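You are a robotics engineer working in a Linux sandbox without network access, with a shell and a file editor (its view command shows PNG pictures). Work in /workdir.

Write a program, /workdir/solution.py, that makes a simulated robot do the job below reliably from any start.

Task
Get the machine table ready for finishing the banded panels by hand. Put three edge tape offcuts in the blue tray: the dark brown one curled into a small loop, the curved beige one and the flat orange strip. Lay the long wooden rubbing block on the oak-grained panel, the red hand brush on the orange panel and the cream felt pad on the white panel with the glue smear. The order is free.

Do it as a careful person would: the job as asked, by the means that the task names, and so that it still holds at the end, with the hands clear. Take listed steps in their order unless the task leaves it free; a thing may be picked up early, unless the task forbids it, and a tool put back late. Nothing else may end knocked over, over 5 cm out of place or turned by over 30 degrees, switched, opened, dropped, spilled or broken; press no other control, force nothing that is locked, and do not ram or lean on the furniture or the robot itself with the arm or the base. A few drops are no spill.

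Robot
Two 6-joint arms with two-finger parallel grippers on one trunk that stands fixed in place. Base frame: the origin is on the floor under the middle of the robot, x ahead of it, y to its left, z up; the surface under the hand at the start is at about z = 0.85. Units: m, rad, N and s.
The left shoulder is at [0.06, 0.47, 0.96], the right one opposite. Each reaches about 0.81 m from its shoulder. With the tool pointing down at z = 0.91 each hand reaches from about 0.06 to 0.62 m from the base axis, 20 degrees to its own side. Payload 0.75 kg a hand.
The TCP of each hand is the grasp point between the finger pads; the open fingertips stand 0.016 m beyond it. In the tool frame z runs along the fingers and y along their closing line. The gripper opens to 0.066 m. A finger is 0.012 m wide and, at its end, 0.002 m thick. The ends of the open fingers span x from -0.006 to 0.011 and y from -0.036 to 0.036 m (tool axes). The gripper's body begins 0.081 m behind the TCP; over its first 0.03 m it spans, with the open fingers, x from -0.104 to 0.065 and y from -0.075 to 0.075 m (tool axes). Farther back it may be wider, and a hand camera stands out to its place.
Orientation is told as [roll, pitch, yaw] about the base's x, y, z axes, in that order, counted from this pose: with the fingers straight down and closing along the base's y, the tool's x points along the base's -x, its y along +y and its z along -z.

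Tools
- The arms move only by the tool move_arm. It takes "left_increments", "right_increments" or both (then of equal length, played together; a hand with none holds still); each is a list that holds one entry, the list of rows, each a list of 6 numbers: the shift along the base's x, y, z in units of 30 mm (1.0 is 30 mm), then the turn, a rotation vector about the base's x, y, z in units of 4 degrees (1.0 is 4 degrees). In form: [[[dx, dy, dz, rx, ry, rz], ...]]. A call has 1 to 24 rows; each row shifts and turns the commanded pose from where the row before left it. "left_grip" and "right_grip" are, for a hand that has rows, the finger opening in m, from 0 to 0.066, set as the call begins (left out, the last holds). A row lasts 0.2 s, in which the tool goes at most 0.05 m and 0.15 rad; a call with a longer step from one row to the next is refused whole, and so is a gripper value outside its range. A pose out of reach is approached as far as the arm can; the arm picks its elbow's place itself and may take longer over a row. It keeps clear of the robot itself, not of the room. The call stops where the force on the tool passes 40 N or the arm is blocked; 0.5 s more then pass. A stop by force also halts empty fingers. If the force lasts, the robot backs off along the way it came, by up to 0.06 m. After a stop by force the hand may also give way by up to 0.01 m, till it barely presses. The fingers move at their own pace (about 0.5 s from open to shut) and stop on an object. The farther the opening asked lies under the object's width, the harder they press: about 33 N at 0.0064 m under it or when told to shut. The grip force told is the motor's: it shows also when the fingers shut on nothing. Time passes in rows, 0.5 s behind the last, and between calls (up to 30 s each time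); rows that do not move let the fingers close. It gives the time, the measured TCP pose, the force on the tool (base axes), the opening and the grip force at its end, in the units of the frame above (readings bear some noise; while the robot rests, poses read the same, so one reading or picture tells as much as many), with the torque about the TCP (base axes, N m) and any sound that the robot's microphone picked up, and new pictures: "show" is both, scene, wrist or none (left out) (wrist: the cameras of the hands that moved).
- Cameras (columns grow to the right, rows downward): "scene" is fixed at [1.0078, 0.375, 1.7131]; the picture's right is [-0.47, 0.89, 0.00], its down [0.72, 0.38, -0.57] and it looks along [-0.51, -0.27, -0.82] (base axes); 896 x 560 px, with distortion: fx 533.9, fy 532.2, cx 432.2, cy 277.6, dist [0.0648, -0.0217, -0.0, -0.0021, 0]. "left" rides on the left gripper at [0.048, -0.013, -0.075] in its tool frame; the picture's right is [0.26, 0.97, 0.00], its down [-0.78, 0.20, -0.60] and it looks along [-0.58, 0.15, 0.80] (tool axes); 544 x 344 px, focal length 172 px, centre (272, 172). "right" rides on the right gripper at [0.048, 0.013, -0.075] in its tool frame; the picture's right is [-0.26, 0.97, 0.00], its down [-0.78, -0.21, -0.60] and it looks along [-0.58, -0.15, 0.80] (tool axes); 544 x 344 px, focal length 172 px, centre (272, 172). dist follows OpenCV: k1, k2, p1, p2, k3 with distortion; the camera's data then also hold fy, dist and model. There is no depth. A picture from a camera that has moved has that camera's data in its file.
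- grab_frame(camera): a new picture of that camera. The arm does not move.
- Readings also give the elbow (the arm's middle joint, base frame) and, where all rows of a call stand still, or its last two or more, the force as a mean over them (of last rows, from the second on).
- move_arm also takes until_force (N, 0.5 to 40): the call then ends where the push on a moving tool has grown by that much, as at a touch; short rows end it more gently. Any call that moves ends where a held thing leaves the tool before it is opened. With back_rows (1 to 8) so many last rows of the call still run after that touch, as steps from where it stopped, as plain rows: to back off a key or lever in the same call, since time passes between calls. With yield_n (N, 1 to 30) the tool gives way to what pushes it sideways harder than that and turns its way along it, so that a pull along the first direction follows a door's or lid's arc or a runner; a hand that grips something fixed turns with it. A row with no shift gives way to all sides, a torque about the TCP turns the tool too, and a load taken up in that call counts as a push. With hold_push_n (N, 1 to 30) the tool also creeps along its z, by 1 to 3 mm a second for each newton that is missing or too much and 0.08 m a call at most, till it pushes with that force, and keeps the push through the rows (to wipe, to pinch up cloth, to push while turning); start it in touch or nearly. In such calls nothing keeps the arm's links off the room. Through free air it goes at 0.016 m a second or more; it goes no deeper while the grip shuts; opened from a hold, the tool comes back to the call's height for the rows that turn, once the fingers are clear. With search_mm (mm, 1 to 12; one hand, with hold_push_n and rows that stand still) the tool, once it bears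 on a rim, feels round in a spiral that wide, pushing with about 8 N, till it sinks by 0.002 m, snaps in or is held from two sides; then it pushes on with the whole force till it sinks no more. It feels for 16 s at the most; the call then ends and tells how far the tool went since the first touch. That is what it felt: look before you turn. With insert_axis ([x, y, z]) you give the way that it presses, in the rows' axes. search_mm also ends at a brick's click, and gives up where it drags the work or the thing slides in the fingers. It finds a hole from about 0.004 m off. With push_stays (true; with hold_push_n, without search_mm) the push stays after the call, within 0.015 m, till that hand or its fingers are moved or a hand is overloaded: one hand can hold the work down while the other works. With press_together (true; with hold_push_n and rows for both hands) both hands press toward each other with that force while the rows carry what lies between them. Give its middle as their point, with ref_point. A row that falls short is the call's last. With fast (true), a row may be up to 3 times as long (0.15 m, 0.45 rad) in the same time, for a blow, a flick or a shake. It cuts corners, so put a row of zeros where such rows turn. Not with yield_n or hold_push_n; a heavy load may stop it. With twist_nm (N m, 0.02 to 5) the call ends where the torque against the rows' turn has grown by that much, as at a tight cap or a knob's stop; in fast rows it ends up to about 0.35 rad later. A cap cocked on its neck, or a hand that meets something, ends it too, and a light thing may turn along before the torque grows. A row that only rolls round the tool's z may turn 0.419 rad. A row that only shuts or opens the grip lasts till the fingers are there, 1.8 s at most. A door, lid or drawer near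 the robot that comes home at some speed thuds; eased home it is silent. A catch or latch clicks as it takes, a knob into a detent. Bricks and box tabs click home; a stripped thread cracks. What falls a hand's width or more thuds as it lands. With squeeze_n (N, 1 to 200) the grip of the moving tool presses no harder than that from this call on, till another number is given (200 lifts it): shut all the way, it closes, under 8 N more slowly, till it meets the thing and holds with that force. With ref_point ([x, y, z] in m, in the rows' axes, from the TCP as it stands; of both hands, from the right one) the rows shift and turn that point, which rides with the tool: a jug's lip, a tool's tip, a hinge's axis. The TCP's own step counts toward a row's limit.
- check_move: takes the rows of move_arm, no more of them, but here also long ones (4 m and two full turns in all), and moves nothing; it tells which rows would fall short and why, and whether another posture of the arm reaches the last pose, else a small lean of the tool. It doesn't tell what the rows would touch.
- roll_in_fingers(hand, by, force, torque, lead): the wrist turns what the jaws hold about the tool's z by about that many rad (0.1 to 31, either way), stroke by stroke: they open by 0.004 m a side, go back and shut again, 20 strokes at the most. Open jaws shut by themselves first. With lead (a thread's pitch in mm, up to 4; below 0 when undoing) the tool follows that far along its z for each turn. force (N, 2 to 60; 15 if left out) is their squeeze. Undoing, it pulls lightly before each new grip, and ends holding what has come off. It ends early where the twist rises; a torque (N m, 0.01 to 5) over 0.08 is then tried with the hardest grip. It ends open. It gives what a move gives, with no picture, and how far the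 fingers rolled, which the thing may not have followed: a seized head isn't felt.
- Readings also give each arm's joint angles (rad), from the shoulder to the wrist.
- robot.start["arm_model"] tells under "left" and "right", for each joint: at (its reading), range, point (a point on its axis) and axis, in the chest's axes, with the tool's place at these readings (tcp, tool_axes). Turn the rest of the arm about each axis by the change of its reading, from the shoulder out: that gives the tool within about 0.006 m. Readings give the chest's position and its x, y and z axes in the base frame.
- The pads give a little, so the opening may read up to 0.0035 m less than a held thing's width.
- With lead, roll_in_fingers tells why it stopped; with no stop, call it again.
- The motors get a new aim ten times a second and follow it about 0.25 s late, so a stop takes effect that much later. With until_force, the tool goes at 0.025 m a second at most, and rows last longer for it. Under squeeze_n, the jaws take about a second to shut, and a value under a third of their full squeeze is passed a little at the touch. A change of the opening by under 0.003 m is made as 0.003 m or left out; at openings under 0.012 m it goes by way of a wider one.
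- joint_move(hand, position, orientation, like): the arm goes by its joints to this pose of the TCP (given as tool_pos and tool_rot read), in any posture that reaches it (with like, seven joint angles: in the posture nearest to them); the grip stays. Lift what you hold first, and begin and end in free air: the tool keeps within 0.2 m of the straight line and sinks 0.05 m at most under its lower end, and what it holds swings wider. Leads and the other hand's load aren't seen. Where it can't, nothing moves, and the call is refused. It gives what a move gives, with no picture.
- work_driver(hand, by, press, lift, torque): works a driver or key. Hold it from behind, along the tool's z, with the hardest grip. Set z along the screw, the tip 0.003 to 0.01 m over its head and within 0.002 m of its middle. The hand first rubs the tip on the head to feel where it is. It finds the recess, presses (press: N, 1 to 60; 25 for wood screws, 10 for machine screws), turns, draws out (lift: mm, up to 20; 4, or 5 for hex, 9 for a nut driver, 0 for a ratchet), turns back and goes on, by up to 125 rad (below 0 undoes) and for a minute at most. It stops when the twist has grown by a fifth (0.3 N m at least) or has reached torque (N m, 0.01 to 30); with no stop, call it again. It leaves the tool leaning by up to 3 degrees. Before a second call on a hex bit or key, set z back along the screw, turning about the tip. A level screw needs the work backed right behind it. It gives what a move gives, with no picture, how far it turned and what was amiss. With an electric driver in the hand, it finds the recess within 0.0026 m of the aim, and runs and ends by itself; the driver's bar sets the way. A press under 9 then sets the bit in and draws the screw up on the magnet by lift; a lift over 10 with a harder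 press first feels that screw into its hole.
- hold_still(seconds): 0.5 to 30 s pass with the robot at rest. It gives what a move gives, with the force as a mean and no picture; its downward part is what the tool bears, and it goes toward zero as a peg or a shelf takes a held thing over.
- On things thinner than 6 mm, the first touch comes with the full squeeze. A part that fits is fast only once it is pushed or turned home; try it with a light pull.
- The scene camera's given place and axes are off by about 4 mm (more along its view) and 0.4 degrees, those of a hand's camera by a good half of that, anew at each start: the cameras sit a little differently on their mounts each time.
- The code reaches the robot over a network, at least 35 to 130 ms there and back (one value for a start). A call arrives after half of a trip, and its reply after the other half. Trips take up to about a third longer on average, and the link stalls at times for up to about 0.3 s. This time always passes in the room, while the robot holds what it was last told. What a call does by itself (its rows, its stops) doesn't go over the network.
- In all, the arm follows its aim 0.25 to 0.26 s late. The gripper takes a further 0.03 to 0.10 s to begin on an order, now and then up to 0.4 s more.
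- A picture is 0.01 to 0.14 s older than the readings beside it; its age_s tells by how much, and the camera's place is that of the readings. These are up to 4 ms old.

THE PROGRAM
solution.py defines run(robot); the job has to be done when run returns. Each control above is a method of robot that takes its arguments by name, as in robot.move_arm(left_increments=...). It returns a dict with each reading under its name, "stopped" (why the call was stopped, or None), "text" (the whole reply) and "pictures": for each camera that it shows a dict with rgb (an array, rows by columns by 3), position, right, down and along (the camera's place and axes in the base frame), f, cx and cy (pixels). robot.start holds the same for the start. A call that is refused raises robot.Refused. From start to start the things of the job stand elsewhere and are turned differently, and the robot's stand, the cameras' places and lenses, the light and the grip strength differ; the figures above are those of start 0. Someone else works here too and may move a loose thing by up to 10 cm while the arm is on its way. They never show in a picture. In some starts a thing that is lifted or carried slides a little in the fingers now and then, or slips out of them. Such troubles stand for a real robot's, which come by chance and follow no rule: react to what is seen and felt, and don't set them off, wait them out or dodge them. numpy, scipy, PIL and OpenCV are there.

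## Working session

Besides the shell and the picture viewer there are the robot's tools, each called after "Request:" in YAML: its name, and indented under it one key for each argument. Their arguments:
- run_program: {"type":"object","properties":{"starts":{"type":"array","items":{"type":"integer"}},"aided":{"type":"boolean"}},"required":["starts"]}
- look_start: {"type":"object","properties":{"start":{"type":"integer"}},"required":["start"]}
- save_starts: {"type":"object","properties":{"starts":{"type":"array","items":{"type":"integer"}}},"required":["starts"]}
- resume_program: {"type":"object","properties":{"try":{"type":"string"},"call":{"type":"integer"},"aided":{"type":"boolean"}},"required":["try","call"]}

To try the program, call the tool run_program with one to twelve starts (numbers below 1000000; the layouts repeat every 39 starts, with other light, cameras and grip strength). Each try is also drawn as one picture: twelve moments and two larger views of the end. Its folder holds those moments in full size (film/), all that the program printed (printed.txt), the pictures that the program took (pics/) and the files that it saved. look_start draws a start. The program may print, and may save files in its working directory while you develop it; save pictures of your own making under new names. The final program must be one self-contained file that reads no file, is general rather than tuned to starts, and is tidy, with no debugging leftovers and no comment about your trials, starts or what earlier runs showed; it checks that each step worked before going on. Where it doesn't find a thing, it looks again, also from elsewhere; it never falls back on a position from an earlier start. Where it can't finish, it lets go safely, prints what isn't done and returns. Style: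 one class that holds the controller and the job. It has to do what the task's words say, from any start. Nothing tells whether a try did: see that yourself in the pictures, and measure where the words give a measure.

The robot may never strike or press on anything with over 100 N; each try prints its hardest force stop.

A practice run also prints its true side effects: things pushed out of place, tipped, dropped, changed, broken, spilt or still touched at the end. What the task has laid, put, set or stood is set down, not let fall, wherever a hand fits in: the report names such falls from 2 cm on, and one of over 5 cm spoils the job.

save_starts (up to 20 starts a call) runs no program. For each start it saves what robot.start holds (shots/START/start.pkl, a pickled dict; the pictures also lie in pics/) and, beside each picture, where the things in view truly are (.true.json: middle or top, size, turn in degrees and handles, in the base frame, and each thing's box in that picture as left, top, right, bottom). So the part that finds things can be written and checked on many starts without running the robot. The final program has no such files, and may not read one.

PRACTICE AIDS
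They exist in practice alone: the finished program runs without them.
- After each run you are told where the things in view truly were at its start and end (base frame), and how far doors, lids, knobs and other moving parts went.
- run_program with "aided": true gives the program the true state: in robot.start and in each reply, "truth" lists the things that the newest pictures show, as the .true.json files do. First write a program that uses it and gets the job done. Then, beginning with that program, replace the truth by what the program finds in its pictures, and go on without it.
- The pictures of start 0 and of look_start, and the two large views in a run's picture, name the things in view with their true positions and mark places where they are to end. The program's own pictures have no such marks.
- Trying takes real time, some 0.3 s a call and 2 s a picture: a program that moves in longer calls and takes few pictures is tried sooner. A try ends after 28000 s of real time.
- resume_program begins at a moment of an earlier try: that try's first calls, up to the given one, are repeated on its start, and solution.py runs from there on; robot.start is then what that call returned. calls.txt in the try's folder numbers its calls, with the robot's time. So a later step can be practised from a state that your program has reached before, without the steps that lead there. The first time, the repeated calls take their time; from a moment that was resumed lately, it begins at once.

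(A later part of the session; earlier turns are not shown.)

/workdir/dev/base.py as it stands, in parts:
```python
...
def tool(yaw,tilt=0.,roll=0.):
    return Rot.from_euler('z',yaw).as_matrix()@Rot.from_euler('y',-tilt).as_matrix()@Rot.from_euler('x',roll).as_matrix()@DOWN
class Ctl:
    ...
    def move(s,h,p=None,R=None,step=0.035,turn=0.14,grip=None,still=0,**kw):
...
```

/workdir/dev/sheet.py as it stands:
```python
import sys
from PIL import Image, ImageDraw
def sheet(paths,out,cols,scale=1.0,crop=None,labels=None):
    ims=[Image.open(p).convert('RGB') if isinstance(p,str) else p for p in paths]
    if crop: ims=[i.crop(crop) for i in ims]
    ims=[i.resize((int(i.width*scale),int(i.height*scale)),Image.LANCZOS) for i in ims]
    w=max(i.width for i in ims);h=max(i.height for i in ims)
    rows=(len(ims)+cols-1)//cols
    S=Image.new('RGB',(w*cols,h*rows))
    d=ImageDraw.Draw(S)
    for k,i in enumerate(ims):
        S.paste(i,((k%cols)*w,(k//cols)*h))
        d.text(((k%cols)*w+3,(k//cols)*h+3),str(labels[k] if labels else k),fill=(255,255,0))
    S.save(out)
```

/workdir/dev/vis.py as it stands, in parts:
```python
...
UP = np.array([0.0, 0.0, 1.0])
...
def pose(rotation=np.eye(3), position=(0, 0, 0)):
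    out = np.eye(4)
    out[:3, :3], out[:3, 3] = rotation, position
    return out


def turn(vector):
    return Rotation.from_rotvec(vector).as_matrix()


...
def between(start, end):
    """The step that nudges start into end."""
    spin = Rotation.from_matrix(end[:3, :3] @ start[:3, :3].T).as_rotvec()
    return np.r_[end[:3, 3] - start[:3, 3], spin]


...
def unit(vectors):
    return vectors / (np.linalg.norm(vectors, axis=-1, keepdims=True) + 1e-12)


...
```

```bash
cd /workdir; cat runs/010*/printed.txt | cut -c1-420
```

```text
press 9.8 [0.442, -0.236, 0.854] -176.0 0 [0.85, 0.858] w 0.0122 0.6 p [0.4452, -0.2338, 0.8669] [0.014, -0.019, 0.049] F [5.6, 3.5, 16.3] | 
slide 11.3 [0.407, -0.238, 0.851] -177.0 0 [0.85, 0.851] w 0.0119 0.3 p [0.4011, -0.2368, 0.8667] [0.011, -0.021, 0.049] F [15.1, 7.0, 9.5] | 
turn 13.3 [0.407, -0.237, 0.85] -175.0 0 [0.85, 0.851] w 0.0116 0.0 p [0.3972, -0.2343, 0.8669] [0.012, -0.024, 0.536] F [5.7, 2.9, 11.6] | 
up 14.3 [0.406, -0.237, 0.85] -175.0 0 [0.85, 0.851] w 0.0119 0.0 p [0.3919, -0.2373, 0.9174] [0.012, 0.023, 0.55] F [-0.4, -0.5, -7.6] | 
down 22.0 [0.406, -0.237, 0.85] -175.0 0 [0.85, 0.851] w 0.0333 0.1 p [0.4098, -0.2372, 0.8657] [-0.004, -0.012, 0.061] F [0.2, 0.4, 15.1] | 
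shut 23.6 [0.407, -0.238, 0.851] -175.0 0 [0.85, 0.851] w 0.0218 4.2 p [0.4099, -0.2372, 0.8657] [-0.004, -0.012, 0.065] F [-2.1, -1.6, 10.4] | 
turn 25.6 [0.408, -0.238, 0.851] -147.0 0 [0.85, 0.851] w 0.0218 4.5 p [0.4105, -0.2359, 0.8655] [-0.003, -0.016, 0.561] F [9.5, 7.3, 12.8] | 
turn 27.6 [0.408, -0.238, 0.85] -175.0 0 [0.85, 0.851] w 0.0218 4.7 p [0.4109, -0.2368, 0.8658] [-0.002, -0.019, 0.072] F [7.5, 4.1, 12.5] | 
slide 29.2 [0.364, -0.236, 0.851] -175.0 0 [0.85, 0.851] w 0.0218 4.7 p [0.3619, -0.2359, 0.8657] [-0.005, -0.014, 0.066] F [9.9, 6.7, 11.1] | 
slide 32.4 [0.253, -0.234, 0.851] -175.0 0 [0.85, 0.851] w 0.0218 4.3 p [0.2381, -0.2342, 0.8658] [0.0, -0.017, 0.065] F [7.5, 8.5, 11.8] | 
open 34.2 [0.253, -0.234, 0.85] -175.0 0 [0.85, 0.851] w 0.0337 0.0 p [0.2383, -0.2352, 0.8658] [-0.003, -0.017, 0.064] F [-0.2, -1.3, -0.5] | 
up 35.2 [0.253, -0.234, 0.85] -175.0 0 [0.85, 0.851] w 0.0337 0.1 p [0.2317, -0.2409, 0.9024] [-0.032, 0.003, 0.066] F [1.6, -0.8, -9.0] | 
over end 37.6 [0.253, -0.234, 0.85] -175.0 0 [0.85, 0.851] w 0.0337 0.0 p [0.2284, -0.235, 0.8798] [-0.005, -0.01, 0.068] F [-0.2, -2.3, 3.4] | 
STOP stopped in row 1 (right hand): the force on the tool passed its limit at 47 N (the readings are from after the stop); the commanded pose is now the measured one
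below 40.2 [0.253, -0.234, 0.85] -175.0 0 [0.85, 0.851] w 0.034 0.1 p [0.2281, -0.2333, 0.8657] [0.005, -0.019, 0.068] F [-0.3, -1.0, 0.2] | 
shut 42.1 [0.253, -0.232, 0.851] -175.0 0 [0.85, 0.851] w 0.0218 10.0 p [0.2283, -0.2332, 0.8657] [0.007, -0.019, 0.068] F [1.2, 1.5, 1.8] | 
lift 43.9 [0.249, -0.234, 0.893] -175.0 25 [0.882, 0.905] w 0.0218 10.3 p [0.227, -0.235, 0.9186] [-0.009, -0.009, 0.066] F [-0.9, 0.1, -9.6] | 
carry 47.6 [0.348, -0.231, 0.932] -175.0 24 [0.921, 0.944] w 0.0218 10.7 p [0.3261, -0.2326, 0.9575] [0.012, -0.023, 0.068] F [-10.0, -6.6, -4.0] | 
```

```bash
cd /workdir; cat > dev/kin.py <<'E'
from vis import *
SHOULDER={'left':np.array([.06,.47,.96]),'right':np.array([.06,-.47,.96])}
UPPER,FORE,WRIST=.3059,.2999,.1997
def joints_for(shoulder, frames):
    """waist, shoulder lean, elbow bend, forearm roll, wrist bend, wrist roll; and the wrist's distance."""
    along, closing = frames[..., :3, 2], frames[..., :3, 1]
    x, y, z = np.moveaxis(frames[..., :3, 3] - WRIST * along - shoulder, -1, 0)
    waist, radius = np.arctan2(y, x), np.hypot(x, y)
    span = np.hypot(radius, z)
    lean = np.arctan2(radius, z) - np.arccos(np.clip((UPPER**2 + span**2 - FORE**2) / (2 * UPPER * span), -1, 1))
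    bend = np.arccos(np.clip((span**2 - UPPER**2 - FORE**2) / (2 * UPPER * FORE), -1, 1))
    forearm = np.stack([np.sin(lean + bend) * np.cos(waist), np.sin(lean + bend) * np.sin(waist), np.cos(lean + bend)], -1)
    elbow_axis = np.stack([-np.sin(waist), np.cos(waist), 0 * waist], -1)
    wrist_axis = unit(np.cross(forearm, along))
    def angle(a, b, about): return np.arctan2(np.sum(np.cross(a, b) * about, -1), np.sum(a * b, -1))
    return np.stack([waist, lean, bend, angle(elbow_axis, wrist_axis, forearm), angle(forearm, along, wrist_axis), angle(wrist_axis, closing, along)], -1), span
def frame_for(shoulder, joints):
    frame = pose(position=shoulder)
    for angle, axis, length in zip(joints, (2, 1, 1, 2, 1, 2), (0, UPPER, FORE, 0, WRIST, 0)):
        frame = frame @ pose(turn(angle * np.eye(3)[axis])) @ pose(position=length * UP)
    return frame
E
cat > solution.py <<'E'
import sys; sys.path.insert(0,'/workdir/dev')
from base import *
from kin import *
np.set_printoptions(precision=4,suppress=True,linewidth=200)
def run(robot):
    c=Ctl(robot); log=[]
    for h,sg in(('right',-1),('left',1)):
        S=SHOULDER[h]
        for (r,az,z,yaw,tilt) in [(.3,0,1.06,0,0),(.3,0,1.0,0,0),(.3,0,1.06,0,0),(.45,.3,1.06,.5,0),(.45,.3,.99,.5,0),(.45,.3,1.06,.5,0),(.62,.5,1.03,0,.5),(.62,.5,.98,0,.5),(.62,.5,1.03,0,.5),(.45,.3,1.06,1.3,.4),(.45,.2,1.06,1,.2),(.25,0,1.06,0,0)]:
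            a=-sg*az; c.move(h,S*[1,1,0]+[r*np.cos(a),r*np.sin(a),z],tool(a+yaw,tilt))
            p,R=c.pose(h); q,_=joints_for(S,pose(R,p)); qc,_=joints_for(S,pose(c.cmd[h][1],c.cmd[h][0]))
            print(h[0],r,z,'lag',((qc-q)*1000).round(0),'fkerr',(between(frame_for(S,q),pose(R,p))*1000).round(1).max(),'q',q.round(2),np.array(c.r[h+'_joint angles']).round(2),'F',c.r[h+'_contact_force'])
E
```

```text
(no output)
```

Request:
run_program:
  starts: [5,36,14]

```text
start 5: the program ran to its end; ended at 37 s after 24 calls; force stops 0; side effects: none; picture: runs/011_start5/film.png
truly, at the start (base frame, m): curled dark offcut middle [0.434, 0.148, 0.859], turned -175.0 degrees; blue offcut tray middle [0.51, -0.09, 0.872], turned 90.0 degrees; curled tape offcut middle [0.279, -0.016, 0.861], turned -22.0 degrees; wooden rubbing block middle [0.511, -0.292, 0.866], turned 171.0 degrees; oak drawer panel middle [0.68, -0.19, 0.859], turned 90.0 degrees; hand brush middle [0.411, 0.233, 0.889], turned 3.0 degrees; orange shelf panel middle [0.733, 0.149, 0.859], turned -174.0 degrees; hard felt pad middle [0.309, -0.286, 0.862], turned 96.0 degrees; white door panel middle [0.547, -0.478, 0.859], turned 9.0 degrees; tape offcut middle [0.55, -0.211, 0.85], turned -167.0 degrees; tape offcut middle [0.471, -0.077, 0.854], turned 90.0 degrees; tape offcut middle [0.496, -0.089, 0.854], turned 90.0 degrees; tape offcut middle [0.523, -0.081, 0.854], turned 90.0 degrees; part label middle [0.68, -0.19, 0.868], turned 90.0 degrees; tool drawer middle [0.362, -0.297, 0.677], slid to 0.0 (shut 0.0, open 0.34); spares drawer middle [0.362, 0.163, 0.677], slid to 0.0 (shut 0.0, open 0.34)
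truly, at the end (base frame, m): curled dark offcut middle [0.434, 0.148, 0.859], turned -175.0 degrees; blue offcut tray middle [0.51, -0.09, 0.872], turned 90.0 degrees; curled tape offcut middle [0.279, -0.016, 0.861], turned -22.0 degrees; wooden rubbing block middle [0.511, -0.292, 0.866], turned 171.0 degrees; oak drawer panel middle [0.68, -0.19, 0.859], turned 90.0 degrees; hand brush middle [0.411, 0.233, 0.889], turned 3.0 degrees; orange shelf panel middle [0.733, 0.149, 0.859], turned -174.0 degrees; hard felt pad middle [0.309, -0.286, 0.862], turned 96.0 degrees; white door panel middle [0.547, -0.478, 0.859], turned 9.0 degrees; tape offcut middle [0.55, -0.211, 0.85], turned -167.0 degrees; ring spanner middle [0.433, 0.673, 0.854], turned -155.0 degrees; glue pot lid middle [0.62, 0.44, 0.976], turned to -0.0 degrees (shut 0.0, open 105.0); green tie film roll middle [0.491, 0.75, 0.886], turned 0.0 degrees; pressure roller middle [0.63, 0.308, 0.884], turned to 0.0 degrees (shut 0.0, open 360.0); main switch middle [0.223, 0.5, 0.655], turned to 60.0 degrees (shut 0.0, open 60.0); tool drawer middle [0.362, -0.297, 0.677], slid to 0.0 (shut 0.0, open 0.34)
truly, parts that move: tool drawer slides from 0 (shut) to 340 (open) mm: 0 at the start, 0 to 0 on the way, 0 at the end; spares drawer slides from 0 (shut) to 340 (open) mm: 0 at the start, 0 to 0 on the way, 0 at the end; glue pot lid turns from 0 (shut) to 105 (open) degrees: -0 at the start, -0 to -0 on the way, -0 at the end; pressure roller turns from 0 (shut) to 360 (open) degrees: 0 at the start, 0 to 0 on the way, 0 at the end; glue roller turns from 0 (shut) to 360 (open) degrees: 0 at the start, 0 to 0 on the way, 0 at the end; main switch turns from 0 (shut) to 60 (open) degrees: 60 at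 the start, 60 to 60 on the way, 60 at the end; wing screw turns from 0 (shut) to 180 (open) degrees: 0 at the start, 0 to 0 on the way, 0 at the end
  0.01  1.18 -0.01] [ 0.49  0.63  0.    0.84  0.01  1.18 -0.01] F [-21.1, -12.3, -7.9]
r 0.45 1.06 lag [  4. -45.  30. -15. -25. -12.] fkerr -0.0 q [ 0.12  0.51  1.05  0.41  1.59 -1.46] [ 0.12  0.31  0.    1.24  0.41  1.59 -1.46] F [20.2, 3.8, 4.3]
r 0.45 1.06 lag [  7. -36.   8. -25. -26.  13.] fkerr 0.0 q [ 0.12  0.48  1.06  0.2   1.57 -1.09] [ 0.12  0.28  0.    1.25  0.2   1.57 -1.09] F [-1.7, 0.1, -7.0]
r 0.25 1.06 lag [  0. -10.  16. -14.  -2.  12.] fkerr 0.0 q [-0.   -0.15  1.73  0.01  1.57 -0.01] [ 0.   -0.35  0.    1.92  0.01  1.57 -0.01] F [11.7, 0.4, 4.5]
l 0.3 1.06 lag [-13.  -1.  20.  17. -27. -12.] fkerr 0.0 q [ 0.01  0.    1.57 -0.02  1.58  0.01] [-0.01 -0.19  0.    1.77  0.02  1.58 -0.01] F [6.1, -0.8, 5.6]
l 0.3 1.0 lag [-17.  22.  16.  18. -32. -17.] fkerr -0.0 q [ 0.02  0.    1.75 -0.02  1.38  0.02] [-0.02 -0.19  0.    1.95  0.02  1.38 -0.02] F [0.4, -0.2, 7.2]
l 0.3 1.06 lag [-17.  -4.  -3.  18. -13. -17.] fkerr -0.0 q [ 0.02  0.    1.59 -0.02  1.56  0.02] [-0.02 -0.19  0.    1.79  0.02  1.56 -0.02] F [-1.6, -0.4, -8.2]
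l 0.45 1.06 lag [-12.  18. -12.  17.  -3. -11.] fkerr 0.0 q [-0.29  0.5   0.95 -0.02  1.69 -0.49] [0.29 0.31 0.   1.14 0.02 1.69 0.49] F [-16.9, 5.3, -9.2]
l 0.45 0.99 lag [-10.  16.  13.  17. -20.  -9.] fkerr -0.0 q [-0.29  0.5   1.16 -0.02  1.47 -0.49] [0.29 0.31 0.   1.35 0.02 1.47 0.49] F [3.0, -1.9, 6.4]
l 0.45 1.06 lag [-10.   8.   6.  17. -10.  -9.] fkerr 0.0 q [-0.29  0.51  0.93 -0.02  1.7  -0.49] [0.29 0.32 0.   1.13 0.02 1.7  0.49] F [-17.8, 4.7, -8.2]
l 0.62 1.03 lag [-12.   7.   2.  21. -32.  -8.] fkerr -0.0 q [-0.49  0.83  0.6  -0.02  1.24  0.01] [ 0.49  0.64  0.    0.79  0.02  1.24 -0.01] F [-21.2, 11.7, -7.5]
l 0.62 0.98 lag [-11.   1.   9.  29. -22. -21.] fkerr -0.0 q [-0.49  0.82  0.78 -0.03  1.05  0.02] [ 0.49  0.63  0.    0.97  0.03  1.05 -0.02] F [7.9, -3.8, 5.6]
l 0.62 1.03 lag [-11.   5. -19.  30.  -1. -20.] fkerr -0.0 q [-0.49  0.83  0.62 -0.03  1.21  0.02] [ 0.49  0.64  0.    0.81  0.03  1.21 -0.02] F [-18.0, 10.2, -9.3]
l 0.45 1.06 lag [  7. -19.   7.  -4.   0. -13.] fkerr 0.0 q [-0.48  0.48  1.07  0.4   1.56 -1.46] [ 0.48  0.28  0.    1.27 -0.4   1.56  1.45] F [17.1, -9.3, 4.1]
l 0.45 1.06 lag [  4. -19.  -6.  -3.  -5.   2.] fkerr 0.0 q [-0.28  0.46  1.07  0.18  1.54 -1.08] [ 0.28  0.26  0.    1.27 -0.18  1.54  1.08] F [4.8, -2.1, -4.0]
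l 0.25 1.06 lag [-10. -16.  36.  16. -25.  -5.] fkerr 0.0 q [ 0.01 -0.15  1.71 -0.02  1.59  0.  ] [-0.01 -0.34  0.    1.9   0.02  1.59 -0.  ] F [12.0, -0.5, 4.1]

start 36: the program ran to its end; ended at 37 s after 24 calls; force stops 0; side effects: none; picture: runs/011_start36/film.png
truly, at the start (base frame, m): curled dark offcut middle [0.336, 0.464, 0.859], turned -35.0 degrees; blue offcut tray middle [0.477, 0.165, 0.872], turned 2.0 degrees; curled tape offcut middle [0.35, 0.292, 0.861], turned -175.0 degrees; wooden rubbing block middle [0.445, -0.013, 0.866], turned 3.0 degrees; oak drawer panel middle [0.665, 0.11, 0.859], turned 90.0 degrees; hand brush middle [0.496, 0.476, 0.889], turned -106.0 degrees; orange shelf panel middle [0.766, 0.404, 0.859], turned -151.0 degrees; hard felt pad middle [0.266, 0.142, 0.862], turned 108.0 degrees; white door panel middle [0.429, -0.154, 0.859], turned 172.0 degrees; tape offcut middle [0.45, 0.049, 0.85], turned -8.0 degrees; tape offcut middle [0.488, 0.205, 0.854], turned 2.0 degrees; tape offcut middle [0.477, 0.179, 0.854], turned 2.0 degrees; tape offcut middle [0.487, 0.153, 0.854], turned 2.0 degrees
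truly, at the end (base frame, m): curled dark offcut middle [0.336, 0.464, 0.859], turned -35.0 degrees; blue offcut tray middle [0.477, 0.165, 0.872], turned 2.0 degrees; curled tape offcut middle [0.35, 0.292, 0.861], turned -175.0 degrees; wooden rubbing block middle [0.445, -0.013, 0.866], turned 3.0 degrees; oak drawer panel middle [0.665, 0.11, 0.859], turned 90.0 degrees; hand brush middle [0.496, 0.476, 0.889], turned -106.0 degrees; orange shelf panel middle [0.766, 0.404, 0.859], turned -151.0 degrees; hard felt pad middle [0.266, 0.142, 0.862], turned 108.0 degrees; white door panel middle [0.429, -0.154, 0.859], turned 172.0 degrees; tape offcut middle [0.45, 0.049, 0.85], turned -8.0 degrees; tape offcut middle [0.488, 0.205, 0.854], turned 2.0 degrees; spares drawer middle [0.362, 0.463, 0.677], slid to 0.0 (shut 0.0, open 0.34); tape offcut middle [0.477, 0.179, 0.854], turned 2.0 degrees; pressure roller middle [0.63, 0.608, 0.884], turned to 0.0 degrees (shut 0.0, open 360.0); tape offcut middle [0.487, 0.153, 0.854], turned 2.0 degrees; shelf label middle [0.677, 0.4, 0.868], turned -151.0 degrees
truly, parts that move: pressure roller turns from 0 (shut) to 360 (open) degrees: 0 at the start, 0 to 0 on the way, 0 at the end; spares drawer slides from 0 (shut) to 340 (open) mm: 0 at the start, 0 to 0 on the way, 0 at the end; glue pot lid turns from 0 (shut) to 105 (open) degrees: -0 at the start, -0 to -0 on the way, -0 at the end; glue roller turns from 0 (shut) to 360 (open) degrees: 0 at the start, 0 to 0 on the way, 0 at the end
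0.83  0.66 -0.01  1.17  0.01] [ 0.5   0.63  0.    0.86 -0.    1.17  0.  ] F [-19.1, -9.9, -8.5]
r 0.45 1.06 lag [  1. -34.  -4.  -9.   8.  -4.] fkerr 0.0 q [ 0.13  0.49  1.08  0.41  1.56 -1.46] [ 0.13  0.3   0.    1.28  0.4   1.56 -1.46] F [22.2, 3.7, 4.4]
r 0.45 1.06 lag [  1. -29. -13. -13.   1.   6.] fkerr 0.0 q [ 0.12  0.47  1.08  0.19  1.54 -1.08] [ 0.12  0.27  0.    1.27  0.19  1.54 -1.08] F [-4.2, -0.3, -9.2]
r 0.25 1.06 lag [  1. -12.   7.  -2.   0.  15.] fkerr 0.0 q [-0.   -0.15  1.73  0.    1.56 -0.02] [ 0.   -0.35  0.    1.93  0.    1.56 -0.01] F [13.3, 0.6, 5.5]
l 0.3 1.06 lag [ -8.  11.  -3.   4.  -2. -11.] fkerr -0.0 q [ 0.01 -0.01  1.59 -0.    1.55  0.01] [-0.01 -0.21  0.    1.79  0.    1.55 -0.01] F [0.7, -0.3, 6.3]
l 0.3 1.0 lag [-13.  18.  -2.   4.  -9. -14.] fkerr -0.0 q [ 0.01  0.01  1.77 -0.    1.36  0.01] [-0.01 -0.19  0.    1.96  0.    1.36 -0.01] F [1.1, -0.7, 7.1]
l 0.3 1.06 lag [-17.  -7. -14.   6.   5. -17.] fkerr -0.0 q [ 0.02  0.01  1.61 -0.01  1.55  0.02] [-0.02 -0.19  0.    1.8   0.    1.55 -0.02] F [-3.5, -1.9, -8.7]
l 0.45 1.06 lag [ -4.  14. -27.   3.  19.  -7.] fkerr 0.0 q [-0.3   0.51  0.96 -0.    1.67 -0.49] [0.3  0.31 0.   1.16 0.   1.67 0.49] F [-16.9, 5.9, -9.0]
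l 0.45 0.99 lag [-0. 12. -9.  3.  0. -1.] fkerr -0.0 q [-0.3   0.51  1.18 -0.    1.45 -0.5 ] [0.3  0.31 0.   1.37 0.   1.45 0.5 ] F [5.2, -1.3, 6.0]
l 0.45 1.06 lag [  3.   7. -32.   3.  16.   1.] fkerr 0.0 q [-0.3   0.51  0.97 -0.    1.67 -0.5 ] [0.3  0.32 0.   1.17 0.   1.67 0.5 ] F [-13.1, 4.9, -10.3]
l 0.62 1.03 lag [ -5.  19. -46.   3.   9.  -1.] fkerr -0.0 q [-0.5   0.82  0.65 -0.    1.2   0.  ] [ 0.5   0.62  0.    0.84  0.    1.2  -0.  ] F [-21.7, 12.0, -7.2]
l 0.62 0.98 lag [ -4.   9. -10.   5.  -2.  -3.] fkerr -0.0 q [-0.5   0.82  0.8  -0.01  1.03  0.  ] [ 0.5   0.62  0.    1.    0.    1.03 -0.  ] F [4.7, -2.2, 6.3]
l 0.62 1.03 lag [ -3.  16. -48.   5.  24.  -5.] fkerr -0.0 q [-0.5   0.82  0.65 -0.01  1.18  0.01] [ 0.5   0.62  0.    0.84  0.01  1.18 -0.01] F [-23.3, 12.0, -8.4]
l 0.45 1.06 lag [ 10. -31.  -2.  -6.   2.   0.] fkerr 0.0 q [-0.48  0.49  1.08  0.4   1.56 -1.47] [ 0.48  0.3   0.    1.27 -0.4   1.56  1.47] F [16.8, -9.2, 4.4]
l 0.45 1.06 lag [  9. -19. -20. -11.   5.   6.] fkerr 0.0 q [-0.29  0.46  1.09  0.19  1.53 -1.08] [ 0.29  0.26  0.    1.28 -0.19  1.53  1.08] F [2.5, -0.2, -6.0]
l 0.25 1.06 lag [ 4. -4.  1.  1.  3.  4.] fkerr -0.0 q [-0.   -0.16  1.74 -0.    1.56 -0.  ] [ 0.   -0.35  0.    1.94  0.    1.56  0.  ] F [11.6, -0.9, 4.3]

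start 14: the program ran to its end; ended at 35 s after 24 calls; force stops 0; side effects: none; picture: runs/011_start14/film.png
truly, at the start (base frame, m): curled dark offcut middle [0.392, 0.379, 0.859], turned 165.0 degrees; blue offcut tray middle [0.478, 0.219, 0.872], turned 81.0 degrees; curled tape offcut middle [0.309, 0.247, 0.861], turned 27.0 degrees; wooden rubbing block middle [0.385, -0.016, 0.866], turned 175.0 degrees; oak drawer panel middle [0.641, 0.11, 0.859], turned 90.0 degrees; hand brush middle [0.374, 0.53, 0.889], turned -22.0 degrees; orange shelf panel middle [0.754, 0.427, 0.859], turned 25.0 degrees; hard felt pad middle [0.3, 0.099, 0.862], turned 159.0 degrees; white door panel middle [0.466, -0.155, 0.859], turned -176.0 degrees; tape offcut middle [0.5, 0.001, 0.85], turned 96.0 degrees; tape offcut middle [0.441, 0.238, 0.854], turned 81.0 degrees; tape offcut middle [0.464, 0.222, 0.854], turned 81.0 degrees; tape offcut middle [0.492, 0.226, 0.854], turned 81.0 degrees; pressure roller middle [0.63, 0.608, 0.884], turned to 0.0 degrees (shut 0.0, open 360.0); part label middle [0.641, 0.11, 0.868], turned 90.0 degrees; glue roller middle [0.686, 0.622, 0.884], turned to 0.0 degrees (shut 0.0, open 360.0)
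truly, at the end (base frame, m): curled dark offcut middle [0.392, 0.379, 0.859], turned 165.0 degrees; blue offcut tray middle [0.478, 0.219, 0.872], turned 81.0 degrees; curled tape offcut middle [0.309, 0.247, 0.861], turned 27.0 degrees; wooden rubbing block middle [0.385, -0.016, 0.866], turned 175.0 degrees; oak drawer panel middle [0.641, 0.11, 0.859], turned 90.0 degrees; hand brush middle [0.374, 0.53, 0.889], turned -22.0 degrees; orange shelf panel middle [0.754, 0.427, 0.859], turned 25.0 degrees; hard felt pad middle [0.3, 0.099, 0.862], turned 159.0 degrees; white door panel middle [0.466, -0.155, 0.859], turned -176.0 degrees; tape offcut middle [0.5, 0.001, 0.85], turned 96.0 degrees; tape offcut middle [0.441, 0.238, 0.854], turned 81.0 degrees; tape offcut middle [0.464, 0.222, 0.854], turned 81.0 degrees; tape offcut middle [0.492, 0.226, 0.854], turned 81.0 degrees; pressure roller middle [0.63, 0.608, 0.884], turned to 0.0 degrees (shut 0.0, open 360.0); glue pot lid middle [0.62, 0.74, 0.976], turned to -0.0 degrees (shut 0.0, open 105.0); glue roller middle [0.686, 0.622, 0.884], turned to 0.0 degrees (shut 0.0, open 360.0)
truly, parts that move: pressure roller turns from 0 (shut) to 360 (open) degrees: 0 at the start, 0 to 0 on the way, 0 at the end; glue roller turns from 0 (shut) to 360 (open) degrees: 0 at the start, 0 to 0 on the way, 0 at the end; glue pot lid turns from 0 (shut) to 105 (open) degrees: -0 at the start, -0 to -0 on the way, -0 at the end
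0.5   0.83  0.63 -0.    1.19 -0.  ] [ 0.5   0.64  0.    0.83  0.    1.19 -0.01] F [-23.5, -13.7, -8.6]
r 0.45 1.06 lag [ -0. -39.  11. -10.  -2.  -6.] fkerr 0.0 q [ 0.13  0.5   1.07  0.41  1.57 -1.46] [ 0.13  0.3   0.    1.26  0.41  1.57 -1.46] F [18.2, 4.1, 4.5]
r 0.45 1.06 lag [  2. -35.  -8. -13.  -6.   9.] fkerr 0.0 q [ 0.12  0.48  1.07  0.19  1.55 -1.08] [ 0.12  0.28  0.    1.27  0.19  1.55 -1.09] F [5.3, 0.7, -3.9]
r 0.25 1.06 lag [ -4. -10.   1.  -3.   7.   8.] fkerr 0.0 q [ 0.   -0.15  1.74  0.    1.56 -0.01] [ 0.   -0.35  0.    1.94  0.    1.56 -0.01] F [11.3, 0.8, 4.5]
l 0.3 1.06 lag [  4. -20.  15.   2.  -9.   6.] fkerr -0.0 q [-0.    0.02  1.58 -0.    1.56 -0.01] [ 0.   -0.18  0.    1.77  0.    1.56  0.  ] F [14.6, -0.1, 5.6]
l 0.3 1.0 lag [ -3.   6.  10.   2. -11.  -2.] fkerr -0.0 q [ 0.    0.02  1.76 -0.    1.36  0.  ] [-0.   -0.18  0.    1.96  0.    1.36 -0.  ] F [5.1, -0.2, 5.5]
l 0.3 1.06 lag [ -3. -13. -10.   1.   3.  -1.] fkerr -0.0 q [ 0.    0.01  1.6  -0.    1.55  0.  ] [-0.   -0.18  0.    1.8   0.    1.55 -0.  ] F [0.5, -0.4, -7.8]
l 0.45 1.06 lag [  3.  11. -16.  -5.  10.  -0.] fkerr -0.0 q [-0.3   0.51  0.95  0.01  1.68 -0.5 ] [ 0.3   0.31  0.    1.15 -0.    1.68  0.5 ] F [-18.6, 6.5, -9.7]
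l 0.45 0.99 lag [ 3.  5.  9. -5. -6. -2.] fkerr 0.0 q [-0.3   0.52  1.16  0.    1.46 -0.5 ] [ 0.3   0.32  0.    1.36 -0.    1.46  0.5 ] F [4.3, -0.9, 6.3]
l 0.45 1.06 lag [  2.   7. -15.  -4.   8.  -1.] fkerr -0.0 q [-0.3   0.51  0.95  0.    1.68 -0.5 ] [ 0.3   0.32  0.    1.14 -0.    1.68  0.5 ] F [-16.3, 5.1, -8.8]
l 0.62 1.03 lag [ -3.  16. -36.   3.   9.   2.] fkerr -0.0 q [-0.5   0.82  0.64 -0.    1.2  -0.  ] [0.5  0.62 0.   0.83 0.   1.2  0.  ] F [-23.2, 13.9, -7.0]
l 0.62 0.98 lag [-2.  1. -4.  4.  6. -2.] fkerr -0.0 q [-0.5   0.82  0.79 -0.    1.02  0.  ] [0.5  0.63 0.   0.99 0.   1.02 0.  ] F [6.1, -2.5, 5.5]
l 0.62 1.03 lag [ -3.  14. -35.   4.  20.  -0.] fkerr -0.0 q [-0.5   0.82  0.63 -0.    1.19  0.  ] [0.5  0.63 0.   0.83 0.   1.18 0.  ] F [-23.4, 12.7, -9.8]
l 0.45 1.06 lag [ 10. -39.   8. -14.  -2.  -1.] fkerr 0.0 q [-0.48  0.5   1.07  0.41  1.57 -1.47] [ 0.48  0.3   0.    1.27 -0.41  1.57  1.47] F [19.2, -10.1, 3.3]
l 0.45 1.06 lag [  8. -28. -11. -16.   1.   8.] fkerr 0.0 q [-0.29  0.47  1.08  0.19  1.54 -1.08] [ 0.29  0.27  0.    1.27 -0.19  1.54  1.08] F [5.7, -2.1, -4.5]
l 0.25 1.06 lag [ 9. -9.  8.  1. -0. 14.] fkerr -0.0 q [-0.01 -0.15  1.73 -0.    1.56 -0.01] [ 0.01 -0.35  0.    1.93  0.    1.57  0.01] F [13.4, -0.6, 4.5]
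```

```bash
cd /workdir; head -12 runs/011_start5/printed.txt | cut -c1-220; for s in 5 36 14; do cut -d']' -f1 runs/011_start$s/printed.txt > /tmp/l$s; done; paste /tmp/l5 /tmp/l36 /tmp/l14 | tr -s ' ' | column -t -s $'\t'
```

```text
r 0.3 1.06 lag [ -0. -14.  11.  -5. -14.   4.] fkerr 0.0 q [ 0.    0.01  1.58  0.    1.56 -0.  ] [ 0.   -0.18  0.    1.78  0.    1.57 -0.  ] F [13.8, 0.0, 6.3]
r 0.3 1.0 lag [  3.  12.   6.  -7. -20.   4.] fkerr 0.0 q [-0.    0.01  1.76  0.01  1.37 -0.  ] [-0.   -0.18  0.    1.96  0.01  1.37 -0.  ] F [6.9, 0.2, 5.6]
r 0.3 1.06 lag [  3.  -4. -17.  -7.   0.   5.] fkerr 0.0 q [-0.    0.    1.61  0.01  1.55 -0.01] [-0.   -0.19  0.    1.8   0.01  1.55 -0.  ] F [0.7, 0.6, -7.8]
r 0.45 1.06 lag [ 10.  17. -20. -16.   2.  -0.] fkerr -0.0 q [ 0.29  0.5   0.96  0.02  1.68 -0.5 ] [ 0.29  0.31  0.    1.15  0.01  1.68 -0.5 ] F [-17.4, -5.8, -9.5]
r 0.45 0.99 lag [  9.   9.  13. -15. -21.   7.] fkerr 0.0 q [ 0.29  0.51  1.16  0.01  1.47 -0.51] [ 0.29  0.32  0.    1.35  0.02  1.47 -0.51] F [2.7, 1.1, 5.6]
r 0.45 1.06 lag [ 10.  10. -12. -16.   2.   9.] fkerr -0.0 q [ 0.29  0.51  0.95  0.02  1.68 -0.51] [ 0.29  0.32  0.    1.14  0.02  1.69 -0.51] F [-17.9, -6.3, -9.2]
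r 0.62 1.03 lag [  8.  10. -28. -17.   4.  14.] fkerr 0.0 q [ 0.49  0.83  0.63  0.02  1.2  -0.01] [ 0.49  0.63  0.    0.83  0.02  1.2  -0.01] F [-10.1, -6.1, -1.6]
r 0.62 0.98 lag [  7.  -7. -19. -14.   6.  10.] fkerr 0.0 q [ 0.49  0.83  0.81  0.01  1.02 -0.01] [ 0.49  0.64  0.    1.    0.01  1.03 -0.01] F [15.5, 7.3, 3.9]
r 0.62 1.03 lag [  6.  13. -41. -15.  22.  10.] fkerr 0.0 q [ 0.49  0.82  0.64  0.01  1.18 -0.01] [ 0.49  0.63  0.    0.84  0.01  1.18 -0.01] F [-21.1, -12.3, -7.9]
r 0.45 1.06 lag [  4. -45.  30. -15. -25. -12.] fkerr -0.0 q [ 0.12  0.51  1.05  0.41  1.59 -1.46] [ 0.12  0.31  0.    1.24  0.41  1.59 -1.46] F [20.2, 3.8, 4.3]
r 0.45 1.06 lag [  7. -36.   8. -25. -26.  13.] fkerr 0.0 q [ 0.12  0.48  1.06  0.2   1.57 -1.09] [ 0.12  0.28  0.    1.25  0.2   1.57 -1.09] F [-1.7, 0.1, -7.0]
r 0.25 1.06 lag [  0. -10.  16. -14.  -2.  12.] fkerr 0.0 q [-0.   -0.15  1.73  0.01  1.57 -0.01] [ 0.   -0.35  0.    1.92  0.01  1.57 -0.01] F [11.7, 0.4, 4.5]bash: column: command not found
```

```bash
cd /workdir/dev; ls ../runs/010_start23/pics/*.png | tr '\n' ' ' | sed 's#../runs/010_start23/pics/##g'; python -c "
from sheet import sheet
import glob
p=sorted(glob.glob('../runs/010_start23/pics/*_right.png'))[-9:]
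sheet(p,'../view/a.png',3,1,labels=[x[-13:] for x in p])"
```

```text
000_left.png 000_right.png 000_scene.png 002_right.png 007_right.png 010_right.png 011_right.png 013_right.png 014_right.png 016_right.png 020_right.png 022_right.png 024_right.png 025_right.png 026_right.png 028_right.png 029_right.png 029_scene.png 030_right.png 031_right.png 034_right.png 038_right.png 038_scene.png 039_right.png 040_right.png 041_right.png 041_scene.png 
```

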